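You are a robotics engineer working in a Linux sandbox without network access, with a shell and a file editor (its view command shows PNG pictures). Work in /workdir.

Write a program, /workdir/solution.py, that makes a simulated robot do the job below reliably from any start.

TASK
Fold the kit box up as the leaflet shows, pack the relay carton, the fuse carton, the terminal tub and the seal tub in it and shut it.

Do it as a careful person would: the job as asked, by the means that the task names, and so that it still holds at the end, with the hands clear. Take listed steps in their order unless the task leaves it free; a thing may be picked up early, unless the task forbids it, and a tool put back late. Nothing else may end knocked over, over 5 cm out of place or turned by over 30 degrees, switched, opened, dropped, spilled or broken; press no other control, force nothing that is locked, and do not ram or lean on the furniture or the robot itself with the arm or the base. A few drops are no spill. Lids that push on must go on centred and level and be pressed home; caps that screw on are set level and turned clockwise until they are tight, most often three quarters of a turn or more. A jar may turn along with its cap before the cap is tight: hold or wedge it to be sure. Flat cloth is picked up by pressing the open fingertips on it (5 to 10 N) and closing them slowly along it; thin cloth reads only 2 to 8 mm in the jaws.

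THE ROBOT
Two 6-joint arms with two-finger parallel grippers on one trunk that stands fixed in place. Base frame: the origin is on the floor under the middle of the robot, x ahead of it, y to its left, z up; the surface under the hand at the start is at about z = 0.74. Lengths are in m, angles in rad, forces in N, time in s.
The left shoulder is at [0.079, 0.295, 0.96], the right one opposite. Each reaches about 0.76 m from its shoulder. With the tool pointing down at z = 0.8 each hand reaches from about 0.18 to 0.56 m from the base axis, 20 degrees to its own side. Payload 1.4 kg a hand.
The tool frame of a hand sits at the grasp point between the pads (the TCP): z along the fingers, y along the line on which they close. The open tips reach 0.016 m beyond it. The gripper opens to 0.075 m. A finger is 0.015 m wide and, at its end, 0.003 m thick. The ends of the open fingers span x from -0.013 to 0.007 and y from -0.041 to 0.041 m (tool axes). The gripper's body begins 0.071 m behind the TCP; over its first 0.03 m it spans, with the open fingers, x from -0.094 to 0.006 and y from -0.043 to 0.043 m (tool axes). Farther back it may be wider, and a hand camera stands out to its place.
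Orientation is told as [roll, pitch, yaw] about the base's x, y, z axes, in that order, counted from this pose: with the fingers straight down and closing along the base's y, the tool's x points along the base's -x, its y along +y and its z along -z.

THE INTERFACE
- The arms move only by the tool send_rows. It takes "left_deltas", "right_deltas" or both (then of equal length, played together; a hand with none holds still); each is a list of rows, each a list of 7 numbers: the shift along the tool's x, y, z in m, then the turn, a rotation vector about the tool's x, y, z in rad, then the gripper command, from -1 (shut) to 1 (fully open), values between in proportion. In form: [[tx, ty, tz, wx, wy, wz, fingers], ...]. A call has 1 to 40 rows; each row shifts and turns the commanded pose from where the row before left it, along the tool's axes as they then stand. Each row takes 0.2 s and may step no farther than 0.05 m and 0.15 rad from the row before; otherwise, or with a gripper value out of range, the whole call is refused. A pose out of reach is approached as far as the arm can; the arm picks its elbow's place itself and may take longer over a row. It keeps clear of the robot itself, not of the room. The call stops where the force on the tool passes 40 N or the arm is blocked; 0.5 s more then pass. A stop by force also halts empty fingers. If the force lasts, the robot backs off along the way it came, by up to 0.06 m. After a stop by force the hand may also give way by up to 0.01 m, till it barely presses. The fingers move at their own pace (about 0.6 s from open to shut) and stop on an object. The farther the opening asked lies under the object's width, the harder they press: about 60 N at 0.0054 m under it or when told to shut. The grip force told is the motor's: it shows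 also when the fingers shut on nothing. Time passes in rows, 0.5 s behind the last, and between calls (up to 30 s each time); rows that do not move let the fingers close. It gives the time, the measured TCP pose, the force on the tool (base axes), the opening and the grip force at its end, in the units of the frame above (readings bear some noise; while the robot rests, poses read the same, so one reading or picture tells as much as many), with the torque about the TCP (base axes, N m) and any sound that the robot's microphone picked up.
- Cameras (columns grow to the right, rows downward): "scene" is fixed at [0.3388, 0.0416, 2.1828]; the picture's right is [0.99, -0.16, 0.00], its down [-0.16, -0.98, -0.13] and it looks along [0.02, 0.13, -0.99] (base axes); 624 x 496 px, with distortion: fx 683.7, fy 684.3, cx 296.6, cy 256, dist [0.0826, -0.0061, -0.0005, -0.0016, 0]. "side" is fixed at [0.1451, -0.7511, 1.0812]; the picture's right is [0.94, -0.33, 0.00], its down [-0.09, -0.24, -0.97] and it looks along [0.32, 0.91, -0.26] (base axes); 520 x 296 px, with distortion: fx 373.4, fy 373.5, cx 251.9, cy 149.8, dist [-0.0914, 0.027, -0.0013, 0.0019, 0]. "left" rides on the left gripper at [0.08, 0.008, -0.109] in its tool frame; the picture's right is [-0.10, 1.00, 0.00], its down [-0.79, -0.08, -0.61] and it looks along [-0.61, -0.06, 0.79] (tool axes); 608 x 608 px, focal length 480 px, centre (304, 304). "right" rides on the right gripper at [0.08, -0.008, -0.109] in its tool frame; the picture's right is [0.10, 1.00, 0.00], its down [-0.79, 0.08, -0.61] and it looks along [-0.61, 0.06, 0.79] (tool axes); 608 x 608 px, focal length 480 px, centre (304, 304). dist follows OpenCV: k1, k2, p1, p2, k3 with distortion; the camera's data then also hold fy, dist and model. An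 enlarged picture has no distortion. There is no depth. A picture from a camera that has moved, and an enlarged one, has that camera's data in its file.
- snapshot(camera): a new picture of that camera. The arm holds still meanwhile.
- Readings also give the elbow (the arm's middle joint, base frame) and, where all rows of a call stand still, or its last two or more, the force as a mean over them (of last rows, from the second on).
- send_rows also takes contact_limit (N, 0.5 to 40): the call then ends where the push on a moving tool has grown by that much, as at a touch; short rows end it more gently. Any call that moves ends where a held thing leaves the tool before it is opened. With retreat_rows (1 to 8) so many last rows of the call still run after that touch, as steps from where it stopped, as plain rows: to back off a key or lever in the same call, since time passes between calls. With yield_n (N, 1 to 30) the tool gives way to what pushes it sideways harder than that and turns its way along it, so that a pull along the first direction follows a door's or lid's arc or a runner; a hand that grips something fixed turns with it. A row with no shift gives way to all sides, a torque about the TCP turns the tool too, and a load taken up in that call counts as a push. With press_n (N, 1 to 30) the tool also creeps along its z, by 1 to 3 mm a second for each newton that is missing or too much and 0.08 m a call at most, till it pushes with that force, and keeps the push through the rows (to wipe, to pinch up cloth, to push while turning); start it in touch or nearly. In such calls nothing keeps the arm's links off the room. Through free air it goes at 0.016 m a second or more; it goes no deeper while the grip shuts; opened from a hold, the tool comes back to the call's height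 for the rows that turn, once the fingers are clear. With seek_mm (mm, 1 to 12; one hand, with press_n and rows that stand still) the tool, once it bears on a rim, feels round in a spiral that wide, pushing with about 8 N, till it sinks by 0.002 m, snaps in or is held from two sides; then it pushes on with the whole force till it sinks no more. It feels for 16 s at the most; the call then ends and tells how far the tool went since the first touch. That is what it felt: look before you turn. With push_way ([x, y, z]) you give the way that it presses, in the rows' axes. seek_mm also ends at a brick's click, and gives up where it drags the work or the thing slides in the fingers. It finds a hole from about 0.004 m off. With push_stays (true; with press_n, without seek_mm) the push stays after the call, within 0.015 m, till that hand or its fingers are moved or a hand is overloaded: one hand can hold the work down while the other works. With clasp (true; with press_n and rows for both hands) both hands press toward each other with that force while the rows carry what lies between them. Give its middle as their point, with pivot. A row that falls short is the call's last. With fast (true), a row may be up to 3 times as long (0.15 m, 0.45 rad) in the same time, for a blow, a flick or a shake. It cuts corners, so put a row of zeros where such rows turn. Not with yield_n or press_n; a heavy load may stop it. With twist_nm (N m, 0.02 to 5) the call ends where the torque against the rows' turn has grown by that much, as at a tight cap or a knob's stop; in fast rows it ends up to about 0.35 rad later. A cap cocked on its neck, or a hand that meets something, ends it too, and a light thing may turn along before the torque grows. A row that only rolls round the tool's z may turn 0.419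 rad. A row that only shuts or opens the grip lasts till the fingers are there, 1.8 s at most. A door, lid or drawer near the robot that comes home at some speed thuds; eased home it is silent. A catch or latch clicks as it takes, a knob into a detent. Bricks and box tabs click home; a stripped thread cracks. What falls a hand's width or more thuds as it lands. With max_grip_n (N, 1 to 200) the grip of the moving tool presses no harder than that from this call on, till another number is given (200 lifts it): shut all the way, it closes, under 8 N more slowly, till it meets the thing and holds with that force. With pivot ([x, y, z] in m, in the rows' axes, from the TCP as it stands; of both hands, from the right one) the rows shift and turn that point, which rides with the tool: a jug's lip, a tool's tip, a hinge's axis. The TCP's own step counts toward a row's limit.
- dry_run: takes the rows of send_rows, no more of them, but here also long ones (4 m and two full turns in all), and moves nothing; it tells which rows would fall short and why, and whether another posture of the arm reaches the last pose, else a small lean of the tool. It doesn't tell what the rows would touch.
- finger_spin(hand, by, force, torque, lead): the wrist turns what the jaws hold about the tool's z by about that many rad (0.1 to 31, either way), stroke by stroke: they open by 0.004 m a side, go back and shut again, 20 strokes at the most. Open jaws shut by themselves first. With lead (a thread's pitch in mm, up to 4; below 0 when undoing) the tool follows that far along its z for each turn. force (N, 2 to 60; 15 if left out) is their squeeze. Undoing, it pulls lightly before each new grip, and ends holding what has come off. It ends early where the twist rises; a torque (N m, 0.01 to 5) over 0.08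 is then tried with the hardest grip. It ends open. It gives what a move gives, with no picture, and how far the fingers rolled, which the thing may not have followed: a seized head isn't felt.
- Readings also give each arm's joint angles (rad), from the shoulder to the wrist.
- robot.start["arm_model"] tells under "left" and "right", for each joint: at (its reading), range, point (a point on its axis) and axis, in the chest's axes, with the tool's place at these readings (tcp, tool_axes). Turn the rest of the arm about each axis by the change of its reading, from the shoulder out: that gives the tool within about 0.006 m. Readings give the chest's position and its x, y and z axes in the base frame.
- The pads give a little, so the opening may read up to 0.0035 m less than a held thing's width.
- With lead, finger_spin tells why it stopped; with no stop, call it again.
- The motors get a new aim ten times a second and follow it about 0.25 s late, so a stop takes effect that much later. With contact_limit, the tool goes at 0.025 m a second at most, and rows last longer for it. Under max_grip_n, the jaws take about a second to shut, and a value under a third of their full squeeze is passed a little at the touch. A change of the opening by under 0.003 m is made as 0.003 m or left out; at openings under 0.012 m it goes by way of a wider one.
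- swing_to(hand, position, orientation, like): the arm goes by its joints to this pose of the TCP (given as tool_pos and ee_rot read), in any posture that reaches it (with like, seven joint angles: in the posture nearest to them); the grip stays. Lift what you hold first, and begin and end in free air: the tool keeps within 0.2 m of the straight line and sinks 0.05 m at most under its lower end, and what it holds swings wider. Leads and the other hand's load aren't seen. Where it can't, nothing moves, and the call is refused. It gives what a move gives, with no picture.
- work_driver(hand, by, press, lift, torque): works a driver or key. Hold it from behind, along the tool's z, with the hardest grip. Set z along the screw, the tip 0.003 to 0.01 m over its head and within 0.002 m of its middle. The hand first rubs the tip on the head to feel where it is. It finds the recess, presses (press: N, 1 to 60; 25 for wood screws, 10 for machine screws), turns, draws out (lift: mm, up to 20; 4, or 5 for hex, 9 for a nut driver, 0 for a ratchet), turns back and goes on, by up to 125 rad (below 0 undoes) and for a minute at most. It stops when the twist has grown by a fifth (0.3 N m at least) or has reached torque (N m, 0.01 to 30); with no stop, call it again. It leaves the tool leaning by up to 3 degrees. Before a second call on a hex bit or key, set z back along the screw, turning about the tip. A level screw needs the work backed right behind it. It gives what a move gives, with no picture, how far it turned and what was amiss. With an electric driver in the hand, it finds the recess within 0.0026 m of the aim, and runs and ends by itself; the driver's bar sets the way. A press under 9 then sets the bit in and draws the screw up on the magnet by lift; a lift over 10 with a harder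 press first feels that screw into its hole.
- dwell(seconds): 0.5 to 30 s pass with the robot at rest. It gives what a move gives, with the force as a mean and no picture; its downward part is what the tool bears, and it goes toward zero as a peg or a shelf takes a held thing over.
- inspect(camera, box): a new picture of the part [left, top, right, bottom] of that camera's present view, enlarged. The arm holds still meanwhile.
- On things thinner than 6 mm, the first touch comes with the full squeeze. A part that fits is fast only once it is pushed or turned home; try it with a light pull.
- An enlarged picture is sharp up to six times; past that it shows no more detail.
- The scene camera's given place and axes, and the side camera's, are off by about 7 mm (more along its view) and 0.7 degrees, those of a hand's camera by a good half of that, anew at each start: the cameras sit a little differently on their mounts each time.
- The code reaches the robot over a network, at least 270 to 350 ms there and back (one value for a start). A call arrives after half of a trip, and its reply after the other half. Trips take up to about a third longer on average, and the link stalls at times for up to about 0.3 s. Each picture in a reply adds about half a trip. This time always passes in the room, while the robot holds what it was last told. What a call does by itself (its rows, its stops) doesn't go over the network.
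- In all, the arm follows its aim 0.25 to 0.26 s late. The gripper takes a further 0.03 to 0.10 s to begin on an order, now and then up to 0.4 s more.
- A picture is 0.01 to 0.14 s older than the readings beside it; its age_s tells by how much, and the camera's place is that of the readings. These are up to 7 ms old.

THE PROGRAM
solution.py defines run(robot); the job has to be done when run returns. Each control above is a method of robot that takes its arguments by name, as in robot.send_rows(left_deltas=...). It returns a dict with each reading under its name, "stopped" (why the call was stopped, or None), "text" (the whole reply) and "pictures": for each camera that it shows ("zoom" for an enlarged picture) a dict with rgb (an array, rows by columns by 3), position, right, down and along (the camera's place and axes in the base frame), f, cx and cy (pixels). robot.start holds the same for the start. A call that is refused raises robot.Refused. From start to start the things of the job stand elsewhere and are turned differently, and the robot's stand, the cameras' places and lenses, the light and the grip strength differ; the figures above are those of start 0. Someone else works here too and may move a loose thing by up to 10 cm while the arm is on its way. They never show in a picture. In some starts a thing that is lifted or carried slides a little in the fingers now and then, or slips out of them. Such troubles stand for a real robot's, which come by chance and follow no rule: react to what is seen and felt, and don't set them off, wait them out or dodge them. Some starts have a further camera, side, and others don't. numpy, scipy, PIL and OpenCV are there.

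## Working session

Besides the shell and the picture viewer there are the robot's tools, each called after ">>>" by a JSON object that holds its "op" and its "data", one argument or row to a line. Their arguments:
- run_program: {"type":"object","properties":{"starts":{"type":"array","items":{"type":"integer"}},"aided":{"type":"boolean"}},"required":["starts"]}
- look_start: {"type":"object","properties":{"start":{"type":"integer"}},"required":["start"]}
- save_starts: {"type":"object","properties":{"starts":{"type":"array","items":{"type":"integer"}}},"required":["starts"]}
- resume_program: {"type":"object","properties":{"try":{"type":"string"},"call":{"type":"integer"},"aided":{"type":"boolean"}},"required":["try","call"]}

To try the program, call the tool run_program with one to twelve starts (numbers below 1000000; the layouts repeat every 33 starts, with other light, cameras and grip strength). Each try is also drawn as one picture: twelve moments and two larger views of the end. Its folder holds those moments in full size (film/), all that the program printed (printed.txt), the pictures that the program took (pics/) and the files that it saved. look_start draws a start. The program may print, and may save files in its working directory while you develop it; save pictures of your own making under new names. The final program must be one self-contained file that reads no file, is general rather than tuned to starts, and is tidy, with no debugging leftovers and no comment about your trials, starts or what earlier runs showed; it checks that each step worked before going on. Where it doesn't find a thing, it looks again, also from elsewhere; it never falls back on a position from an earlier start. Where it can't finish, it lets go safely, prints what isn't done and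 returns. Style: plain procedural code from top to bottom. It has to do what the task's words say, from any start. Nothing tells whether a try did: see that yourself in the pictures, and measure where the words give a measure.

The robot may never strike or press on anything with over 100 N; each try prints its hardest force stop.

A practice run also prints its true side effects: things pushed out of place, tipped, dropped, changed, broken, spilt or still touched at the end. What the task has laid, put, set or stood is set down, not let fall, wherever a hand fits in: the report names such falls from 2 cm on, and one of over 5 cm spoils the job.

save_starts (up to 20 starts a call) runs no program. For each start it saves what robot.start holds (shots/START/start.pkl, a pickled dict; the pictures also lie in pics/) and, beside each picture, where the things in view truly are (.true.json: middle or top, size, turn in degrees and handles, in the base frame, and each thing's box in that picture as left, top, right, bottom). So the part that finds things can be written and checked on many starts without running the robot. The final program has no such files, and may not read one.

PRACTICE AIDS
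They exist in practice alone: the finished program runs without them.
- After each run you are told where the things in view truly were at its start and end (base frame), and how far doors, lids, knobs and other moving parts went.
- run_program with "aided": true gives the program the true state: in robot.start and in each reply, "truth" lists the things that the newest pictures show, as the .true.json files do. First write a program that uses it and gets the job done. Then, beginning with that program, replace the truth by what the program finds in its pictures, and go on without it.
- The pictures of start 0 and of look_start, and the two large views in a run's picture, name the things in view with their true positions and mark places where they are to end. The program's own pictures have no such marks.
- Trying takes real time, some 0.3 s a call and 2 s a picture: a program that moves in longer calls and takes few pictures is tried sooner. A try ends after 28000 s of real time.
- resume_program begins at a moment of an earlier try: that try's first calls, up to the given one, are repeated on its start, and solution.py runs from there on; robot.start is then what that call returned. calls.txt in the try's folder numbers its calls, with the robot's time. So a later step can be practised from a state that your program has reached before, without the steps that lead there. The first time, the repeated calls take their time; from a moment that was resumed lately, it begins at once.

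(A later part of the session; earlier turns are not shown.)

>>> {"op": "run_program", "data": {
  "starts": [1],
  "aided": true
}}

```text
start 1: the program ran to its end; ended at 5 s after 7 calls; force stops 0; side effects: none; picture: runs/004_start1/film.png
truly, at the start (base frame, m): kit box middle [0.365, -0.138, 0.741], turned -94.0 degrees; relay carton middle [0.379, 0.165, 0.755], turned 36.0 degrees; kit box inside top [0.367, -0.138, 0.743], turned -94.0 degrees; fuse carton middle [0.418, 0.097, 0.75], turned 164.0 degrees; terminal tub middle [0.453, -0.335, 0.753], turned -108.0 degrees; seal tub middle [0.36, -0.313, 0.751], turned 23.0 degrees; kit box right side middle [0.358, -0.246, 0.741], turned to 0.0 degrees (shut 90.0, open 0.0); kit box right front ear middle [0.268, -0.24, 0.741], turned to -0.0 degrees (shut 90.0, open 0.0); kit box right back ear middle [0.446, -0.251, 0.741], turned to 0.0 degrees (shut 90.0, open 0.0); kit box front wall middle [0.277, -0.132, 0.741], turned to -0.0 degrees (shut 90.0, open 0.0); kit box right lid wing middle [0.533, -0.247, 0.741], turned to 0.0 degrees (shut 90.0, open 0.0); kit box back wall middle [0.453, -0.144, 0.741], turned to -0.0 degrees (shut 90.0, open 0.0); kit box wall top middle [0.252, -0.131, 0.741], turned to -0.0 degrees (shut 90.0, open 0.0); kit box inner wall middle [0.228, -0.129, 0.741], turned to 0.0 degrees (shut 90.0, open 0.0); kit box lid middle [0.536, -0.149, 0.741], turned to -0.0 degrees (shut 90.0, open 0.0); kit box left side middle [0.372, -0.03, 0.741], turned to 0.0 degrees (shut 90.0, open 0.0)
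truly, at the end (base frame, m): kit box middle [0.365, -0.138, 0.741], turned -94.0 degrees; relay carton middle [0.379, 0.165, 0.755], turned 36.0 degrees; kit box inside top [0.367, -0.138, 0.743], turned -94.0 degrees; fuse carton middle [0.418, 0.097, 0.75], turned 164.0 degrees; terminal tub middle [0.453, -0.335, 0.753], turned -108.0 degrees; seal tub middle [0.36, -0.313, 0.751], turned 23.0 degrees; kit box right side middle [0.358, -0.246, 0.741], turned to 0.0 degrees (shut 90.0, open 0.0); kit box right front ear middle [0.268, -0.24, 0.741], turned to -0.0 degrees (shut 90.0, open 0.0); kit box right back ear middle [0.446, -0.251, 0.741], turned to 0.0 degrees (shut 90.0, open 0.0); kit box front wall middle [0.277, -0.132, 0.741], turned to -0.0 degrees (shut 90.0, open 0.0); kit box right lid wing middle [0.533, -0.247, 0.741], turned to 0.0 degrees (shut 90.0, open 0.0); kit box back wall middle [0.453, -0.144, 0.741], turned to -0.0 degrees (shut 90.0, open 0.0); kit box wall top middle [0.252, -0.131, 0.741], turned to -0.0 degrees (shut 90.0, open 0.0); kit box inner wall middle [0.228, -0.129, 0.741], turned to 0.0 degrees (shut 90.0, open 0.0); kit box lid middle [0.536, -0.149, 0.741], turned to -0.0 degrees (shut 90.0, open 0.0); kit box left side middle [0.372, -0.03, 0.741], turned to 0.0 degrees (shut 90.0, open 0.0)
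truly, parts that move: kit box right side turns from 90 (shut) to 0 (open) degrees: 0 at the start, 0 to 0 on the way, 0 at the end; kit box right front ear turns from 90 (shut) to 0 (open) degrees: -0 at the start, -0 to -0 on the way, -0 at the end; kit box right back ear turns from 90 (shut) to 0 (open) degrees: 0 at the start, 0 to 0 on the way, 0 at the end; kit box front wall turns from 90 (shut) to 0 (open) degrees: -0 at the start, -0 to -0 on the way, -0 at the end; kit box right lid wing turns from 90 (shut) to 0 (open) degrees: 0 at the start, 0 to 0 on the way, 0 at the end; kit box back wall turns from 90 (shut) to 0 (open) degrees: -0 at the start, -0 to -0 on the way, -0 at the end; kit box wall top turns from 90 (shut) to 0 (open) degrees: -0 at the start, -0 to -0 on the way, -0 at the end; kit box inner wall turns from 90 (shut) to 0 (open) degrees: 0 at the start, 0 to 0 on the way, 0 at the end
 'kit box inside', 'top': [0.367, -0.138, 0.743], 'size': [0.146, 0.096], 'yaw': -94.0}, {'name': 'fuse carton', 'centre': [0.418, 0.097, 0.75], 'size': [0.055, 0.032, 0.02], 'yaw': 164.0, 'tilt': 0, 'foot_top_z': [0.74, 0.76]}, {'name': 'terminal tub', 'centre': [0.453, -0.335, 0.753], 'size': [0.04, 0.04, 0.026], 'yaw': -108.0, 'tilt': 0, 'foot_top_z': [0.74, 0.766]}, {'name': 'seal tub', 'centre': [0.36, -0.313, 0.751], 'size': [0.036, 0.036, 0.022], 'yaw': 23.0, 'tilt': 0, 'foot_top_z': [0.74, 0.762]}, {'name': 'kit box right side', 'centre': [0.358, -0.246, 0.741], 'moves': 'turns', 'axis': [-1.0, 0.06, 0.0], 'pivot': [0.36, -0.224, 0.741], 'now': 0.0, 'shut_open': [90.0, 0.0]}, {'name': 'kit box right front ear', 'centre': [0.268, -0.24, 0.741], 'handles': [[0.248, -0.235, 0.741]], 'moves': 'turns', 'axis': [0.06, 1.0, 0.0], 'pivot': [0.295, -0.243, 0.741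], 'now': -0.0, 'shut_open': [90.0, 0.0]}, {'name': 'kit box right back ear', 'centre': [0.446, -0.251, 0.741], 'handles': [[0.464, -0.248, 0.741]], 'moves': 'turns', 'axis': [-0.06, -1.0, 0.0], 'pivot': [0.421, -0.251, 0.741], 'now': 0.0, 'shut_open': [90.0, 0.0]}, {'name': 'kit box front wall', 'centre': [0.277, -0.132, 0.741], 'moves': 'turns', 'axis': [0.06, 1.0, 0.0], 'pivot': [0.299, -0.134, 0.741], 'now': -0.0, 'shut_open': [90.0, 0.0]}, {'name': 'kit box right lid wing', 'centre': [0.533, -0.247, 0.741], 'handles': [[0.542, -0.259, 0.741]], 'moves': 'turns', 'axis': [-1.0, 0.06, 0.0], 'pivot': [0.531, -0.231, 0.741], 'now': 0.0, 'shut_open': [90.0, 0.0]}, {'name': 'kit box back wall', 'centre': [0.453, -0.144, 0.741], 'moves': 'turns', 'axis': [-0.06, -1.0, 0.0], 'pivot': [0.432, -0.142, 0.741], 'now': -0.0, 'shut_open': [90.0, 0.0]}, {'name': 'kit box wall top', 'centre': [0.252, -0.131, 0.741], 'moves': 'turns', 'axis': [0.06, 1.0, 0.0], 'pivot': [0.256, -0.131, 0.741], 'now': -0.0, 'shut_open': [90.0, 0.0]}, {'name': 'kit box inner wall', 'centre': [0.228, -0.129, 0.741], 'handles': [[0.215, -0.128, 0.741]], 'moves': 'turns', 'axis': [0.06, 1.0, 0.0], 'pivot': [0.249, -0.131, 0.741], 'now': 0.0, 'shut_open': [90.0, 0.0]}, {'name': 'kit box lid', 'centre': [0.536, -0.149, 0.741], 'moves': 'turns', 'axis': [-0.06, -1.0, 0.0], 'pivot': [0.475, -0.145, 0.741], 'now': -0.0, 'shut_open': [90.0, 0.0]}, {'name': 'kit box left side', 'centre': [0.372, -0.03, 0.741], 'moves': 'turns', 'axis': [1.0, -0.06, 0.0], 'pivot': [0.371, -0.052, 0.741], 'now': 0.0, 'shut_open': [90.0, 0.0]}], 'pictures': {}}
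```

```bash
cd /workdir; cut -c1-900 runs/004_start1/printed.txt | head -40; ls runs/004_start1/pics; cat > tools/rect.py <<'E'
import cv2,json,numpy as np,sys
c=np.array([0.365,-0.138,0.7426]); y=np.radians(-93.6)
S=4
xs=np.arange(-150,150,1/S); ys=np.arange(290,-180,-1/S)
X,Y=np.meshgrid(xs,ys)
W=c+np.stack([np.cos(y)*X-np.sin(y)*Y,np.sin(y)*X+np.cos(y)*Y,0*X],-1)/1000
out=None
for k in (1,2):
    p={a:np.array(b) for a,b in json.load(open(f'runs/004_start1/pics/00{k}_zoom.json')).items()}
    im=cv2.imread(f'runs/004_start1/pics/00{k}_zoom.png')
    d=W-p['position']; z=d@p['along']
    u=p['cx']+p['f']*(d@p['right'])/z; v=p['cy']+p['f']*(d@p['down'])/z
    o=cv2.remap(im,u.astype('f4'),v.astype('f4'),cv2.INTER_CUBIC)
    out=o if out is None else np.where((out.sum(-1)>0)[...,None],out,o)
cv2.imwrite('view/rect.png',out)
E
python3 tools/rect.py; python3 -c "
import cv2,glob,numpy as np
f=sorted(glob.glob('runs/004_start1/pics/*.png'))[6:]; print(f)
a=[cv2.imread(x) for x in f]
a=[cv2.resize(x,None,fx=600/x.shape[0],fy=600/x.shape[0]) for x in a]
a=[(255*(x/255.)**0.6).astype('u1') for x in a]
cv2.imwrite('view/a.png',np.hstack(a[:2]))
cv2.imwrite('view/b.png',np.hstack(a[2:]))
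"
```

```text
188.870700811163 90.28682008490607
521.2641324830693 169.13863457986423
clock: 4.3
left_tool_pos: [0.2996, 0.3985, 0.9502]
left_ee_rot: [0.004, 0.012, -0.001]
left_wrist_force: [0.2, -0.5, 0.9]
left_mean force: [-0.04, -0.07, 0.06]
left_ft_torque: [0.01, -0.02, -0.02]
left_gripper_width: 0.0749
left_finger_force: 0.1
left_joint angles: [-0.33, 0.122, 0.0, 1.815, 1.213, 1.578, -0.33]
left_elbow: [0.1092, 0.317, 1.222]
right_tool_pos: [0.3455, -0.311, 0.9524]
right_ee_rot: [0.009, -0.012, 0.011]
right_wrist_force: [0.2, 0.4, -0.6]
right_mean force: [0.08, 0.26, 0.06]
right_ft_torque: [0.02, 0.02, 0.02]
right_gripper_width: 0.0
right_finger_force: 40.6
right_joint angles: [-0.037, 0.213, 0.0, 1.696, 1.22, 1.56, -0.047]
right_elbow: [0.1361, -0.3031, 1.2181]
right joints allow a turn about the tool's z of: [2.094, -2.094]
chest position: [-0.0, 0.0001, 0.96]
chest axes: [[1.0, 0.0, 0.0], [0.0, 1.0, 0.0], [0.0, 0.0, 1.0]]
dict_keys(['stopped', 'text', 'clock', 'left_tool_pos', 'left_ee_rot', 'left_wrist_force', 'left_mean force', 'left_ft_torque', 'left_gripper_width', 'left_finger_force', 'left_joint angles', 'left_elbow', 'right_tool_pos', 'right_ee_rot', 'right_wrist_force', 'right_mean force', 'right_ft_torque', 'right_gripper_width', 'right_finger_force', 'right_joint angles', 'right_elbow', "right joints allow a turn about the tool's z of", 'chest position', 'chest axes', 'truth', 'pictures']) dict_keys([])
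[{'name': 'kit box', 'centre': [0.365, -0.138, 0.741], 'size': [0.173, 0.133, 0.003], 'yaw': -94.0, 'tilt': 0, 'foot_top_z': [0.74, 0.743]}, {'name': 'relay carton', 'centre': [0.379, 0.165, 0.755], 'size': [0.046, 0.034, 0.03], 'yaw': 36.0, 'tilt': 0, 'foot_top_z': [0.74, 0.77]}, {'name': 'kit box inside', 'top': [0.367, -0.138, 0.743], 'size': [0.146, 0.096], 'yaw': -94.0}, {'name': 'fuse carton', 'centre': [0.418, 0.097, 0.75], 'size': [0.055, 0.032, 0.02], 'yaw': 164.0, 'tilt': 0, 'foot_top_z': [0.74, 0.76]}, {'name': 'terminal tub', 'centre': [0.453, -0.335, 0.753], 'size': [0.04, 0.04, 0.026], 'yaw': -108.0, 'tilt': 0, 'foot_top_z': [0.74, 0.766]}, {'name': 'seal tub', 'centre': [0.36, -0.313, 0.751], 'size': [0.036, 0.036, 0.022], 'yaw': 23.0, 'tilt': 0, 'foot_top_z': [0.74, 0.762]}, {'name': 'kit box right side', 'centre': [0.358, -0.246, 0.741], 'moves': 'turns', 'axis': [-1.0, 
{'stopped': None, 'text': "right hand would fall short: row 2 (row 2: the arm would meet the robot's body; short by 0.488 m and 0.0 rad; no clear posture reaches the last pose from here)", 'right hand would fall short': "row 2 (row 2: the arm would meet the robot's body; short by 0.488 m and 0.0 rad; no clear posture reaches the last pose from here)", 'truth': [{'name': 'kit box', 'centre': [0.365, -0.138, 0.741], 'size': [0.173, 0.133, 0.003], 'yaw': -94.0, 'tilt': 0, 'foot_top_z': [0.74, 0.743]}, {'name': 'relay carton', 'centre': [0.379, 0.165, 0.755], 'size': [0.046, 0.034, 0.03], 'yaw': 36.0, 'tilt': 0, 'foot_top_z': [0.74, 0.77]}, {'name': 'kit box inside', 'top': [0.367, -0.138, 0.743], 'size': [0.146, 0.096], 'yaw': -94.0}, {'name': 'fuse carton', 'centre': [0.418, 0.097, 0.75], 'size': [0.055, 0.032, 0.02], 'yaw': 164.0, 'tilt': 0, 'foot_top_z': [0.74, 0.76]}, {'name': 'terminal
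000_left.json
000_left.png
000_right.json
000_right.png
000_scene.json
000_scene.png
000_side.json
000_side.png
001_zoom.json
001_zoom.png
002_zoom.json
002_zoom.png
003_zoom.json
003_zoom.png
004_zoom.json
004_zoom.png
005_zoom.json
005_zoom.png
['runs/004_start1/pics/003_zoom.png', 'runs/004_start1/pics/004_zoom.png', 'runs/004_start1/pics/005_zoom.png']
```

View /workdir/view/rect.png

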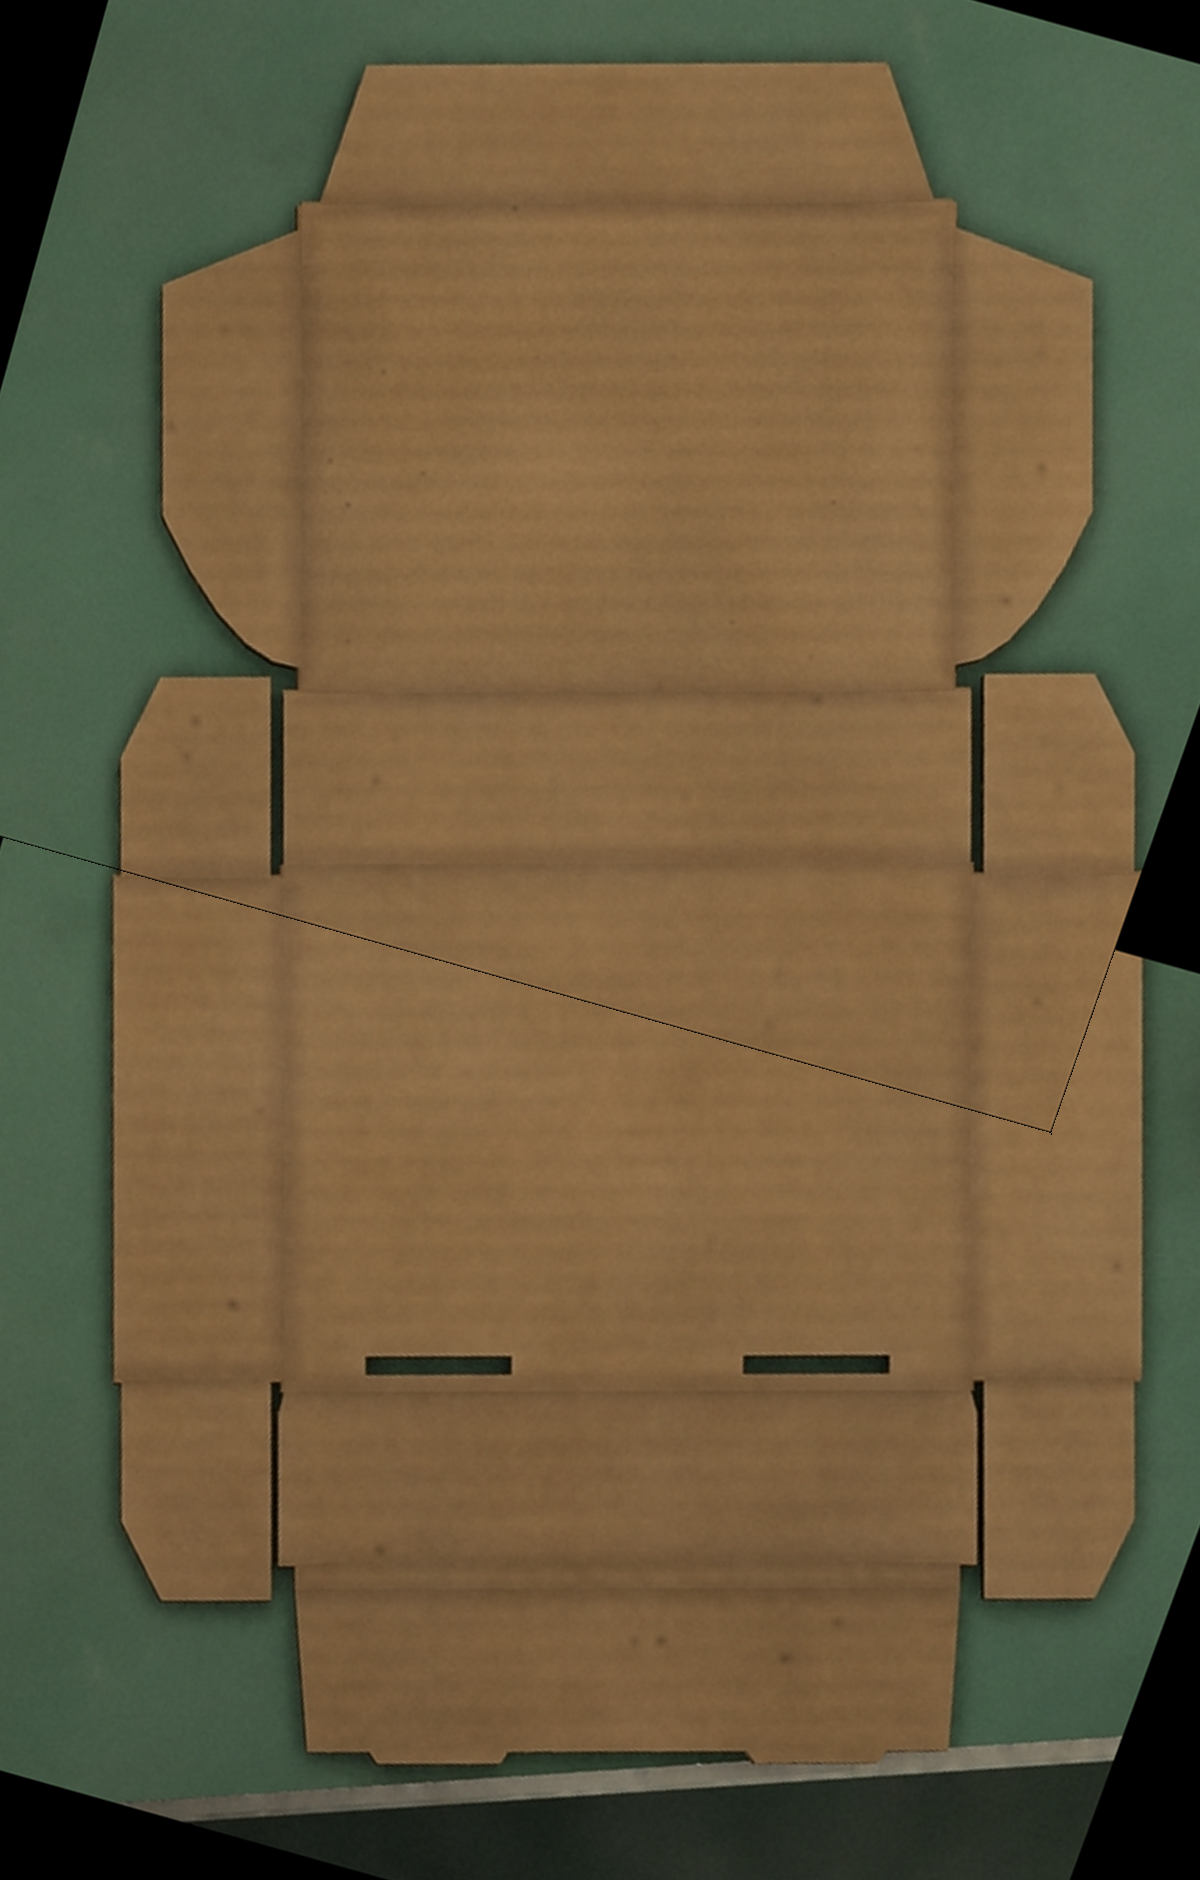

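View /workdir/view/a.png

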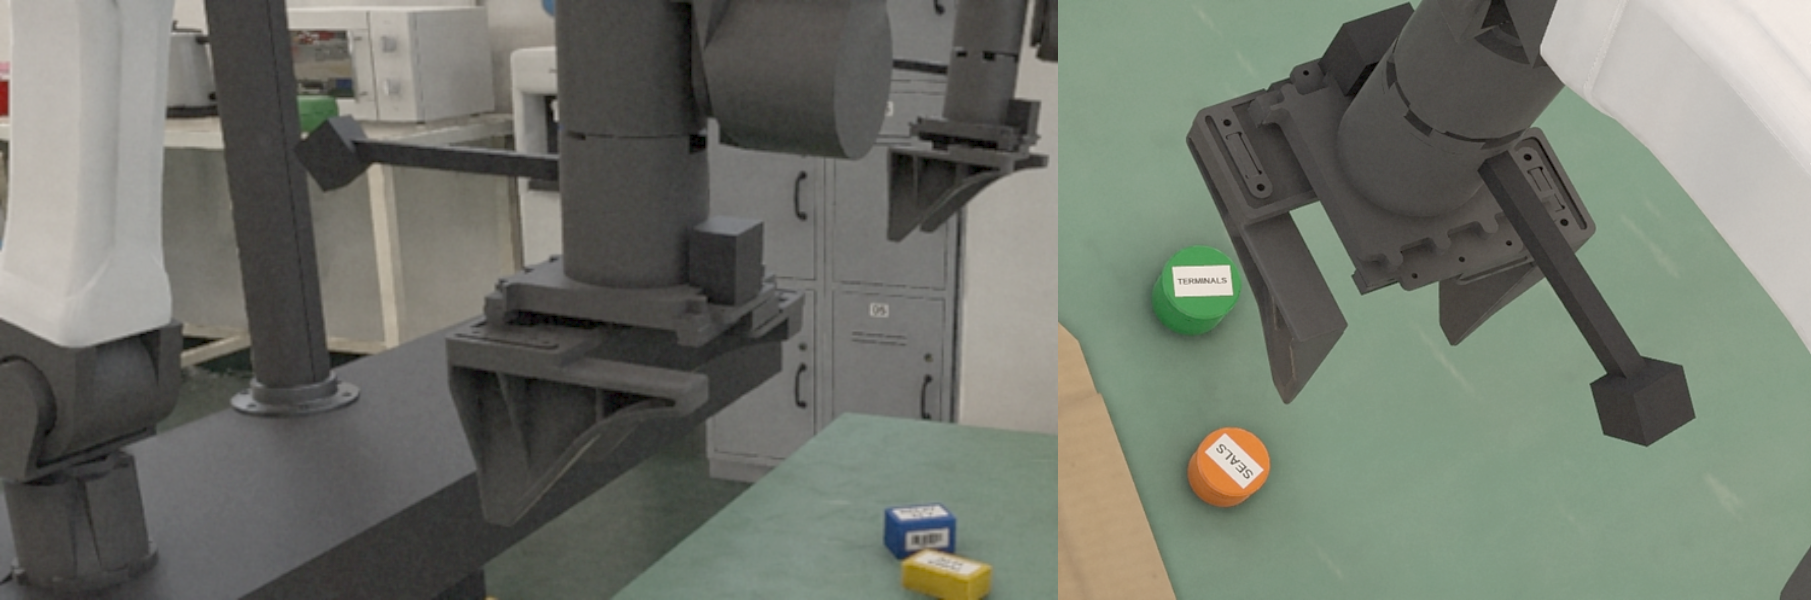

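```bash
cd /workdir
cat > solution.py <<'E'
import numpy as np, cv2, os, sys, pickle
from scipy.spatial.transform import Rotation as Rot
R0=np.diag([-1.,1,-1])
def pose(r,h): return np.array(r[h+'_tool_pos']), Rot.from_euler('xyz',r[h+'_ee_rot']).as_matrix()@R0
def run(robot):
    print(os.getcwd(), os.listdir('.'), os.path.exists('/workdir/tools'), os.cpu_count(), sys.version)
    log=open('log.txt','w')
    p,R=pose(robot.start,'right')
    def mv(d,n,extra=0):
        nonlocal p
        t=R.T@np.array(d)/n
        r=robot.send_rows(right_deltas=[list(t)+[0,0,0,-1]]*n+[[0,0,0,0,0,0,-1]]*extra)
        p=p+d
        q,Q=pose(r,'right')
        print(np.array(d)*1000,'t',r['clock'],'err',((q-p)*1000).round(1),np.degrees(Rot.from_matrix(Q@R.T).as_rotvec()).round(2),r['right_wrist_force'],r['stopped'],file=log)
    mv([0,0.15,-0.1],5)
    mv([0,0,0],3)
    mv([0,0,0],3)
    for ax in range(3):
        for s in (1,-1):
            for k in range(5):
                d=np.zeros(3); d[ax]=s*0.002
                mv(d,1)
            d=np.zeros(3); d[ax]=s*0.03
            mv(d,3)
            mv(d,15)
    log.close()
E
```

```text
(no output)
```

>>> {"op": "run_program", "data": {
  "starts": [1]
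}}

```text
start 1: the program ran to its end; ended at 69 s after 45 calls; force stops 0; side effects: none; picture: runs/005_start1/film.png
truly, at the start (base frame, m): kit box middle [0.365, -0.138, 0.741], turned -94.0 degrees; relay carton middle [0.379, 0.165, 0.755], turned 36.0 degrees; kit box inside top [0.367, -0.138, 0.743], turned -94.0 degrees; fuse carton middle [0.418, 0.097, 0.75], turned 164.0 degrees; terminal tub middle [0.453, -0.335, 0.753], turned -108.0 degrees; seal tub middle [0.36, -0.313, 0.751], turned 23.0 degrees; kit box right side middle [0.358, -0.246, 0.741], turned to 0.0 degrees (shut 90.0, open 0.0); kit box right front ear middle [0.268, -0.24, 0.741], turned to -0.0 degrees (shut 90.0, open 0.0); kit box right back ear middle [0.446, -0.251, 0.741], turned to 0.0 degrees (shut 90.0, open 0.0); kit box front wall middle [0.277, -0.132, 0.741], turned to -0.0 degrees (shut 90.0, open 0.0); kit box right lid wing middle [0.533, -0.247, 0.741], turned to 0.0 degrees (shut 90.0, open 0.0); kit box back wall middle [0.453, -0.144, 0.741], turned to -0.0 degrees (shut 90.0, open 0.0); kit box wall top middle [0.252, -0.131, 0.741], turned to -0.0 degrees (shut 90.0, open 0.0); kit box inner wall middle [0.228, -0.129, 0.741], turned to 0.0 degrees (shut 90.0, open 0.0); kit box lid middle [0.536, -0.149, 0.741], turned to -0.0 degrees (shut 90.0, open 0.0); kit box left side middle [0.372, -0.03, 0.741], turned to 0.0 degrees (shut 90.0, open 0.0)
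truly, at the end (base frame, m): kit box middle [0.365, -0.138, 0.741], turned -94.0 degrees; relay carton middle [0.379, 0.165, 0.755], turned 36.0 degrees; kit box inside top [0.367, -0.138, 0.743], turned -94.0 degrees; fuse carton middle [0.418, 0.097, 0.75], turned 164.0 degrees; terminal tub middle [0.453, -0.335, 0.753], turned -108.0 degrees; seal tub middle [0.36, -0.313, 0.751], turned 23.0 degrees; kit box front wall middle [0.277, -0.132, 0.741], turned to -0.0 degrees (shut 90.0, open 0.0); kit box right side middle [0.358, -0.246, 0.741], turned to 0.0 degrees (shut 90.0, open 0.0); kit box wall top middle [0.252, -0.131, 0.741], turned to -0.0 degrees (shut 90.0, open 0.0); kit box back wall middle [0.453, -0.144, 0.741], turned to -0.0 degrees (shut 90.0, open 0.0); kit box right front ear middle [0.268, -0.24, 0.741], turned to -0.0 degrees (shut 90.0, open 0.0); kit box inner wall middle [0.228, -0.129, 0.741], turned to 0.0 degrees (shut 90.0, open 0.0); kit box right back ear middle [0.446, -0.251, 0.741], turned to 0.0 degrees (shut 90.0, open 0.0); kit box left side middle [0.372, -0.03, 0.741], turned to 0.0 degrees (shut 90.0, open 0.0); kit box left front ear middle [0.282, -0.025, 0.741], turned to -0.0 degrees (shut 90.0, open 0.0); kit box left back ear middle [0.46, -0.036, 0.741], turned to 0.0 degrees (shut 90.0, open 0.0)
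truly, parts that move: kit box right side turns from 90 (shut) to 0 (open) degrees: 0 at the start, 0 to 0 on the way, 0 at the end; kit box right front ear turns from 90 (shut) to 0 (open) degrees: -0 at the start, -0 to -0 on the way, -0 at the end; kit box right back ear turns from 90 (shut) to 0 (open) degrees: 0 at the start, 0 to 0 on the way, 0 at the end; kit box front wall turns from 90 (shut) to 0 (open) degrees: -0 at the start, -0 to -0 on the way, -0 at the end; kit box right lid wing turns from 90 (shut) to 0 (open) degrees: 0 at the start, 0 to 0 on the way, 0 at the end; kit box back wall turns from 90 (shut) to 0 (open) degrees: -0 at the start, -0 to -0 on the way, -0 at the end; kit box wall top turns from 90 (shut) to 0 (open) degrees: -0 at the start, -0 to -0 on the way, -0 at the end; kit box inner wall turns from 90 (shut) to 0 (open) degrees: 0 at the start, 0 to 0 on the way, 0 at the end
/workdir/runs/005_start1 ['.link', 'solution.py', 'printed.txt', 'pics'] True 2 3.13.15 (main, Aug  5 2026, 12:25:43) [GCC 15.3.0]
```

```bash
cd /workdir; cat runs/005_start1/log.txt
```

```text
[   0.  150. -100.] t 1.7 err [0.  0.5 4.2] [ 0.69 -0.11  0.07] [-1.9, -0.6, 1.1] None
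[0 0 0] t 3.2 err [-0.3  0.8  4.2] [ 0.69 -0.11  0.18] [-0.2, -0.8, 0.8] None
[0 0 0] t 4.6 err [-0.3  0.8  4.1] [0.69 0.01 0.18] [-1.5, -1.0, 1.3] None
[2. 0. 0.] t 5.8 err [-3.4  0.2  1.9] [0.45 0.41 0.18] [-1.3, -0.6, -0.9] None
[2. 0. 0.] t 6.9 err [-3.7 -0.2  1.2] [0.28 0.4  0.06] [-3.8, -0.9, -0.1] None
[2. 0. 0.] t 8.0 err [-3.1  0.2  1.3] [ 0.4   0.23 -0.05] [-5.4, -1.7, -1.1] None
[2. 0. 0.] t 9.0 err [-2.9  0.7  0.8] [ 0.4   0.12 -0.05] [-4.6, -2.2, -0.9] None
[2. 0. 0.] t 10.1 err [-1.5  2.2  1.1] [ 0.52 -0.17 -0.05] [-3.6, -1.7, 0.7] None
[30.  0.  0.] t 11.6 err [-1.   1.7  1.9] [ 0.46 -0.4  -0.16] [-5.5, -1.6, -1.4] None
[30.  0.  0.] t 15.5 err [-1.4  3.3  2.2] [ 0.46 -0.4  -0.16] [-4.7, 0.1, -0.3] None
[-2.  0.  0.] t 16.7 err [0.9 3.4 2.4] [ 0.46 -0.45 -0.16] [-1.8, 0.1, 0.1] None
[-2.  0.  0.] t 17.8 err [3.  3.5 2.4] [ 0.46 -0.45 -0.16] [1.3, 0.3, 1.4] None
[-2.  0.  0.] t 18.9 err [ 0.6  2.5 -0.3] [ 0.28  0.17 -0.11] [1.8, 1.1, -0.3] None
[-2.  0.  0.] t 19.9 err [ 0.1  1.5 -2.4] [ 0.05  0.69 -0.11] [3.7, 0.8, -0.4] None
[-2.  0.  0.] t 21.1 err [-1.2  1.2 -3.7] [-0.01  0.97 -0.  ] [7.2, 2.0, -0.6] None
[-30.   0.   0.] t 22.5 err [-0.2 -0.5 -2.9] [-0.07  0.97  0.17] [5.3, 0.5, 0.6] None
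[-30.   0.   0.] t 26.4 err [-0.4 -0.7 -3.1] [-0.07  0.97  0.17] [3.3, 1.3, -0.2] None
[0. 2. 0.] t 27.4 err [-1.2 -1.8 -3.2] [-0.01  1.09  0.17] [0.6, 0.1, -1.1] None
[0. 2. 0.] t 28.4 err [-1.9 -2.  -3.1] [-0.01  0.97  0.17] [1.6, 0.4, -0.3] None
[0. 2. 0.] t 29.5 err [-2.9 -1.7 -3.2] [-0.01  0.97  0.17] [0.8, -0.7, -0.5] None
[0. 2. 0.] t 30.5 err [-3.6 -2.1 -3.2] [-0.01  1.09  0.17] [-2.7, -2.1, -0.5] None
[0. 2. 0.] t 31.6 err [-3.8 -2.1 -2.7] [-0.07  0.97  0.29] [-2.0, -1.4, -1.0] None
[ 0. 30.  0.] t 33.0 err [-0.8 -0.4  0.9] [ 0.69 -0.22  0.18] [-4.8, -2.5, -0.8] None
[ 0. 30.  0.] t 37.0 err [ 0.2 -0.1  2.2] [ 0.8  -0.22  0.18] [-1.8, -0.6, 1.1] None
[ 0. -2.  0.] t 38.0 err [0.4 1.4 2.3] [ 0.8  -0.22  0.07] [-1.3, -0.8, 0.7] None
[ 0. -2.  0.] t 39.1 err [1.1 2.8 2.2] [ 0.81 -0.33  0.01] [2.1, 1.0, 0.5] None
[ 0. -2.  0.] t 40.3 err [1.3 4.4 2.2] [ 0.81 -0.34 -0.1 ] [1.2, 1.4, 0.0] None
[ 0. -2.  0.] t 41.4 err [1.  4.8 1.5] [ 0.69 -0.11 -0.11] [1.5, 1.8, 1.5] None
[ 0. -2.  0.] t 42.5 err [-0.5  4.3 -0.2] [ 0.51  0.18 -0.22] [2.6, 1.5, 0.7] None
[  0. -30.   0.] t 43.9 err [-2.   3.3 -2.4] [-0.01  0.97 -0.23] [4.0, 1.9, 0.8] None
[  0. -30.   0.] t 47.8 err [-2.3  2.3 -3.1] [-0.01  0.97 -0.11] [0.7, 0.9, -1.1] None
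[0. 0. 2.] t 48.9 err [-1.4  2.3 -3.1] [ 0.11  0.69 -0.11] [2.6, 1.0, -1.0] None
[0. 0. 2.] t 50.0 err [-1.7  2.2 -4.9] [ 0.11  0.8  -0.11] [1.2, 1.2, -1.6] None
[0. 0. 2.] t 51.2 err [-2.2  1.8 -5.9] [ 0.11  0.8  -0.11] [2.9, 1.6, -2.3] None
[0. 0. 2.] t 52.3 err [-3.3  1.3 -6.2] [-0.01  0.92 -0.11] [0.2, 1.2, -2.7] None
[0. 0. 2.] t 53.3 err [-3.7  0.8 -7.1] [-0.12  1.09 -0.17] [-0.4, 0.7, -2.3] None
[ 0.  0. 30.] t 54.8 err [-3.5  1.2 -6.6] [-0.12  1.09 -0.17] [-2.7, -1.4, -2.4] None
[ 0.  0. 30.] t 58.6 err [-3.1  0.5 -7.5] [-0.12  1.09 -0.17] [0.1, 0.4, -2.2] None
[ 0.  0. -2.] t 59.6 err [-2.8  0.7 -5.8] [-0.12  0.97 -0.11] [-0.6, 0.0, -1.1] None
[ 0.  0. -2.] t 60.7 err [-2.6  0.8 -3.8] [-0.01  0.97 -0.11] [0.7, -0.2, -1.0] None
[ 0.  0. -2.] t 61.8 err [-2.  1. -2.] [-0.01  0.92 -0.11] [1.9, 1.4, 0.1] None
[ 0.  0. -2.] t 62.9 err [-0.2  1.5 -0.4] [ 0.17  0.46 -0.11] [4.1, 1.6, 1.2] None
[ 0.  0. -2.] t 64.0 err [-1.2  1.  -0.8] [ 0.05  0.57 -0.11] [1.8, 1.0, 0.6] None
[  0.   0. -30.] t 65.5 err [0.4 2.1 5.1] [ 0.58 -0.51 -0.11] [-1.0, 1.0, 1.6] None
[  0.   0. -30.] t 69.3 err [1.8 3.2 5.3] [ 0.58 -0.51 -0.11] [0.9, -0.1, 0.9] None
```

```bash
cd /workdir; cat > tools/kinfit.py <<'E'
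import pickle,numpy as np
from scipy.spatial.transform import Rotation as Rot
np.set_printoptions(precision=5,suppress=True,linewidth=160)
for h in('left','right'):
    A=[];P=[];T=[];X=[]
    for i in range(35):
        m=pickle.load(open(f'shots/{i}/start.pkl','rb'))['arm_model'][h]
        ax=np.array(m['axis']);pt=np.array(m['point']);tcp=np.array(m['tcp']);R=np.array(m['tool_axes']).T
        tgt=[0,0,0,np.pi/2,np.pi/2,np.pi/2,0]
        for j in range(7):
            if j==2: continue
            Q=Rot.from_rotvec(ax[j]/np.linalg.norm(ax[j])*(tgt[j]-m['at'][j])).as_matrix()
            pt[j+1:]=(pt[j+1:]-pt[j])@Q.T+pt[j]; ax[j+1:]=ax[j+1:]@Q.T; tcp=Q@(tcp-pt[j])+pt[j]; R=Q@R
        A.append(ax);P.append(pt);T.append(tcp);X.append(R)
    print(h);print(np.hstack([np.mean(A,0),np.mean(P,0),np.std(P,0)]));print(np.mean(T,0),np.std(T,0));print(np.mean(X,0))
E
python3 tools/kinfit.py; python3 - <<'E'
import pickle,numpy as np
from scipy.spatial.transform import Rotation as Rot
np.set_printoptions(precision=5,suppress=True,linewidth=160)
for h in('left','right'):
  L=[]
  for i in range(35):
    s=pickle.load(open(f'/workdir/shots/{i}/start.pkl','rb'))
    R=Rot.from_euler('xyz',s[h+'_ee_rot']).as_matrix()@np.diag([-1.,1,-1]); p=s['pictures'][h]
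    L.append(np.r_[R.T@(p['position']-s[h+'_tool_pos']),R.T@p['right'],R.T@p['down'],R.T@p['along']])
  print(np.mean(L,0),np.std(L,0))
E
```

```text
left
[[ 0.       0.      -1.       0.06     0.3     -0.0409   0.       0.       0.     ]
 [-0.       1.00001  0.       0.08     0.29997 -0.       0.00003  0.00003  0.     ]
 [ 0.       0.       0.       0.08     0.29997 -0.       0.00003  0.00003  0.     ]
 [-0.       1.00001  0.       0.08     0.29998  0.264    0.00003  0.00003  0.00003]
 [-0.       1.00001  0.       0.32501  0.29998  0.324    0.00003  0.00004  0.00003]
 [ 1.      -0.      -0.00001  0.3645   0.3      0.25     0.00003  0.00003  0.00004]
 [ 0.00001  0.00001  0.99999  0.325    0.3      0.2147   0.00003  0.00004  0.00003]]
[0.28099 0.3     0.08371] [0.00004 0.00004 0.00004]
[[-1.       0.      -0.00001]
 [ 0.       1.00001 -0.00001]
 [ 0.00002 -0.00001 -0.99999]]
right
[[ 0.       0.       1.       0.06    -0.3     -0.0409   0.       0.       0.     ]
 [ 0.00001  1.00001  0.       0.08001 -0.29996 -0.       0.00003  0.00003  0.     ]
 [ 0.       0.       0.       0.08001 -0.29996 -0.       0.00003  0.00003  0.     ]
 [ 0.00001  1.00001  0.       0.08    -0.29998  0.264    0.00003  0.00003  0.00002]
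 [ 0.00001  1.00001  0.       0.32499 -0.29999  0.32401  0.00003  0.00004  0.00004]
 [-1.       0.00002 -0.       0.3645  -0.3      0.25     0.00003  0.00003  0.00004]
 [ 0.00001 -0.00002 -1.00001  0.32501 -0.3      0.21471  0.00003  0.00003  0.00004]]
[ 0.28101 -0.30001  0.0837 ] [0.00003 0.00004 0.00003]
[[-1.       0.00002  0.00001]
 [ 0.00001  1.      -0.00002]
 [-0.      -0.00002 -1.00001]]
[ 0.08006  0.00789 -0.10919 -0.09753  0.99523  0.      -0.78704 -0.07712 -0.61209 -0.60915 -0.05967  0.7908 ] [0.00066 0.00044 0.00072 0.00089 0.00009 0.00114 0.00069 0.00098 0.00091 0.00095 0.00105 0.00071]
[ 0.08018 -0.00778 -0.10928  0.09721  0.99526  0.00007 -0.78696  0.07691 -0.6122  -0.60931  0.05946  0.7907 ] [0.00059 0.00067 0.00017 0.0009  0.0001  0.00118 0.00071 0.00089 0.0009  0.00084 0.0012  0.00069]
```

```bash
cd /workdir; mkdir -p dev; cat > dev/kin.py <<'E'
import numpy as np
from scipy.spatial.transform import Rotation as Rot
np.set_printoptions(precision=4,suppress=True,linewidth=170)
DOWN=np.diag([-1.,1,-1])
SIGN={'left':np.array([-1,1,1,1,-1,-1.]),'right':np.ones(6)}
SH={'left':np.array([0.06,0.3,0.96]),'right':np.array([0.06,-0.3,0.96])}
QLO=np.array([-2.58,-1.535,0.035,-1.535,0.035,-2.059]);QHI=np.array([2.58,2.059,3.054,1.535,3.106,2.059])
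def rx(a): c,s=np.cos(a),np.sin(a); return np.array([[1,0,0],[0,c,-s],[0,s,c]])
def ry(a): c,s=np.cos(a),np.sin(a); return np.array([[c,0,s],[0,1,0],[-s,0,c]])
def rz(a): c,s=np.cos(a),np.sin(a); return np.array([[c,-s,0],[s,c,0],[0,0,1]])
def T(R=np.eye(3),p=(0,0,0)):
    M=np.eye(4);M[:3,:3]=R;M[:3,3]=p;return M
def inv(M): return T(M[:3,:3].T,-M[:3,:3].T@M[:3,3])
def rv(R): return Rot.from_matrix(R).as_rotvec()
def rm(v): return Rot.from_rotvec(v).as_matrix()
# q: six angles, zero = upper arm up, forearm level, tool down; same sense for both arms
QZ=np.array([0,0,np.pi/2,np.pi/2,np.pi/2,0])
def qread(r,h): return (np.delete(r[h+'_joint angles'],2)-QZ)*SIGN[h]
def chain(h,q):
    R1=rz(q[0]);p2=SH[h]+R1@[0.02,0,0]
    R2=R1@ry(q[1]);p3=p2+R2@[0,0,0.264]
    R3=R2@ry(q[2]);p4=p3+R3@[0.245,0,0.06]
    R4=R3@ry(q[3]);w=p4+R4@[0,0,-0.074]
    R5=R4@rx(-q[4]);R6=R5@rz(-q[5])
    M=T(R6@DOWN,w+R6@[-0.044,0,-0.1663])
    return M,np.array([SH[h],p2,p3,p4,w,w]),np.array([[0,0,1],R1[:,1],R1[:,1],R1[:,1],-R4[:,0],-R5[:,2]])
def fk(h,q): return chain(h,q)[0]
def jac(h,q):
    M,P,A=chain(h,q); return np.vstack([np.cross(A,M[:3,3]-P).T,A.T])
def ik(h,M):
    R6=M[:3,:3]@DOWN; w=M[:3,3]-R6@[-0.044,0,-0.1663]-SH[h]
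    q1=np.arctan2(w[1],w[0]); L=rz(-q1)@R6
    th,a,b=Rot.from_matrix(L).as_euler('YXZ')
    x=np.hypot(w[0],w[1])-0.02+0.074*np.sin(th); z=w[2]+0.074*np.cos(th)
    l1,l2=0.264,np.hypot(0.245,0.06); d=np.hypot(x,z)
    if d>l1+l2 or d<0.02: return None
    q2=np.arctan2(x,z)-np.arccos((l1*l1+d*d-l2*l2)/(2*l1*d))
    q3=np.pi-np.arccos((l1*l1+l2*l2-d*d)/(2*l1*l2))-np.arctan2(0.245,0.06)
    return np.array([q1,q2,q3,th-q2-q3,-a,-b])
def margin(h,M):
    q=ik(h,M)
    if q is None: return -9
    return min((q+QZ-QLO).min(),(QHI-q-QZ).min())
def pose(r,h): return T(Rot.from_euler('xyz',r[h+'_ee_rot']).as_matrix()@DOWN,r[h+'_tool_pos'])
def row(A,B,g):
    D=inv(A)@B; return [float(v) for v in (*D[:3,3],*rv(D[:3,:3]),g)]
def lerp(A,B,s): return T(A[:3,:3]@rm(s*rv(A[:3,:3].T@B[:3,:3])),A[:3,3]+s*(B[:3,3]-A[:3,3]))
def steps(A,B,d=0.04,a=0.12): return max(1,int(np.ceil(max(np.linalg.norm(A[:3,3]-B[:3,3])/d,np.linalg.norm(rv(A[:3,:3].T@B[:3,:3]))/a))))
E
cat > solution.py <<'E'
import sys,pickle; sys.path.insert(0,'/workdir/dev')
from kin import *
def run(robot):
    C={h:pose(robot.start,h) for h in SH}
    rng=np.random.default_rng(1); L=[]
    def go(h,B,d=0.04,a=0.12):
        n=steps(C[h],B,d,a); P=[lerp(C[h],B,i/n) for i in range(n+1)]
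        r=robot.send_rows(**{h+'_deltas':[row(P[i],P[i+1],-1) for i in range(n)]+[[0]*6+[-1]]})
        C[h]=B; L.append((h,P,{k:v for k,v in r.items() if k not in('text',)})); return r
    for h,s in(('right',-1),('left',1)):
        home=C[h].copy()
        for k in range(14):
            while True:
                B=T(rz(rng.uniform(-1,1)-s*0.5)@rx(rng.uniform(-.6,.6))@ry(rng.uniform(-.5,.3))@DOWN,[rng.uniform(.28,.48),-0.1+rng.uniform(-.1,.1),rng.uniform(.8,.87)])
                if margin(h,B)>0.15 and ik(h,B)[2]>-0.9: break
            go(h,B)
            r=robot.snapshot(camera=h); L[-1][2]['pictures']=r['pictures']
            for j in range(5):
                q=ik(h,C[h])+rng.normal(0,0.012,6)
                go(h,fk(h,q))
        go(h,T(DOWN,[0.3,s*0.38,0.98]))
    pickle.dump((robot.start,L),open('log.pkl','wb'))
E
```

```text
(no output)
```

>>> {"op": "run_program", "data": {
  "starts": [1],
  "aided": true
}}

```text
start 1: the program ran to its end; ended at 276 s after 198 calls; force stops 0; side effects: none; picture: runs/006_start1/film.png
truly, at the start (base frame, m): kit box middle [0.365, -0.138, 0.741], turned -94.0 degrees; relay carton middle [0.379, 0.165, 0.755], turned 36.0 degrees; kit box inside top [0.367, -0.138, 0.743], turned -94.0 degrees; fuse carton middle [0.418, 0.097, 0.75], turned 164.0 degrees; terminal tub middle [0.453, -0.335, 0.753], turned -108.0 degrees; seal tub middle [0.36, -0.313, 0.751], turned 23.0 degrees; kit box right side middle [0.358, -0.246, 0.741], turned to 0.0 degrees (shut 90.0, open 0.0); kit box right front ear middle [0.268, -0.24, 0.741], turned to -0.0 degrees (shut 90.0, open 0.0); kit box right back ear middle [0.446, -0.251, 0.741], turned to 0.0 degrees (shut 90.0, open 0.0); kit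 box front wall middle [0.277, -0.132, 0.741], turned to -0.0 degrees (shut 90.0, open 0.0); kit box right lid wing middle [0.533, -0.247, 0.741], turned to 0.0 degrees (shut 90.0, open 0.0); kit box back wall middle [0.453, -0.144, 0.741], turned to -0.0 degrees (shut 90.0, open 0.0); kit box wall top middle [0.252, -0.131, 0.741], turned to -0.0 degrees (shut 90.0, open 0.0); kit box inner wall middle [0.228, -0.129, 0.741], turned to 0.0 degrees (shut 90.0, open 0.0); kit box lid middle [0.536, -0.149, 0.741], turned to -0.0 degrees (shut 90.0, open 0.0); kit box left side middle [0.372, -0.03, 0.741], turned to 0.0 degrees (shut 90.0, open 0.0)
truly, at the end (base frame, m): kit box middle [0.365, -0.138, 0.741], turned -94.0 degrees; relay carton middle [0.379, 0.165, 0.755], turned 36.0 degrees; kit box inside top [0.367, -0.138, 0.743], turned -94.0 degrees; fuse carton middle [0.418, 0.097, 0.75], turned 164.0 degrees; terminal tub middle [0.453, -0.335, 0.753], turned -108.0 degrees; seal tub middle [0.36, -0.313, 0.751], turned 23.0 degrees; kit box right front ear middle [0.268, -0.24, 0.741], turned to -0.0 degrees (shut 90.0, open 0.0); kit box right side middle [0.358, -0.246, 0.741], turned to 0.0 degrees (shut 90.0, open 0.0); kit box right back ear middle [0.446, -0.251, 0.741], turned to 0.0 degrees (shut 90.0, open 0.0); kit box front wall middle [0.277, -0.132, 0.741], turned to -0.0 degrees (shut 90.0, open 0.0); kit box wall top middle [0.252, -0.131, 0.741], turned to -0.0 degrees (shut 90.0, open 0.0); kit box inner wall middle [0.228, -0.129, 0.741], turned to 0.0 degrees (shut 90.0, open 0.0); kit box right lid wing middle [0.533, -0.247, 0.741], turned to 0.0 degrees (shut 90.0, open 0.0); kit box back wall middle [0.453, -0.144, 0.741], turned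 to -0.0 degrees (shut 90.0, open 0.0); kit box lid middle [0.536, -0.149, 0.741], turned to -0.0 degrees (shut 90.0, open 0.0); kit box left front ear middle [0.282, -0.025, 0.741], turned to -0.0 degrees (shut 90.0, open 0.0)
truly, parts that move: kit box right side turns from 90 (shut) to 0 (open) degrees: 0 at the start, 0 to 0 on the way, 0 at the end; kit box right front ear turns from 90 (shut) to 0 (open) degrees: -0 at the start, -0 to -0 on the way, -0 at the end; kit box right back ear turns from 90 (shut) to 0 (open) degrees: 0 at the start, 0 to 0 on the way, 0 at the end; kit box front wall turns from 90 (shut) to 0 (open) degrees: -0 at the start, -0 to -0 on the way, -0 at the end; kit box right lid wing turns from 90 (shut) to 0 (open) degrees: 0 at the start, 0 to 0 on the way, 0 at the end; kit box back wall turns from 90 (shut) to 0 (open) degrees: -0 at the start, -0 to -0 on the way, -0 at the end; kit box wall top turns from 90 (shut) to 0 (open) degrees: -0 at the start, -0 to -0 on the way, -0 at the end; kit box inner wall turns from 90 (shut) to 0 (open) degrees: 0 at the start, 0 to 0 on the way, 0 at the end
```

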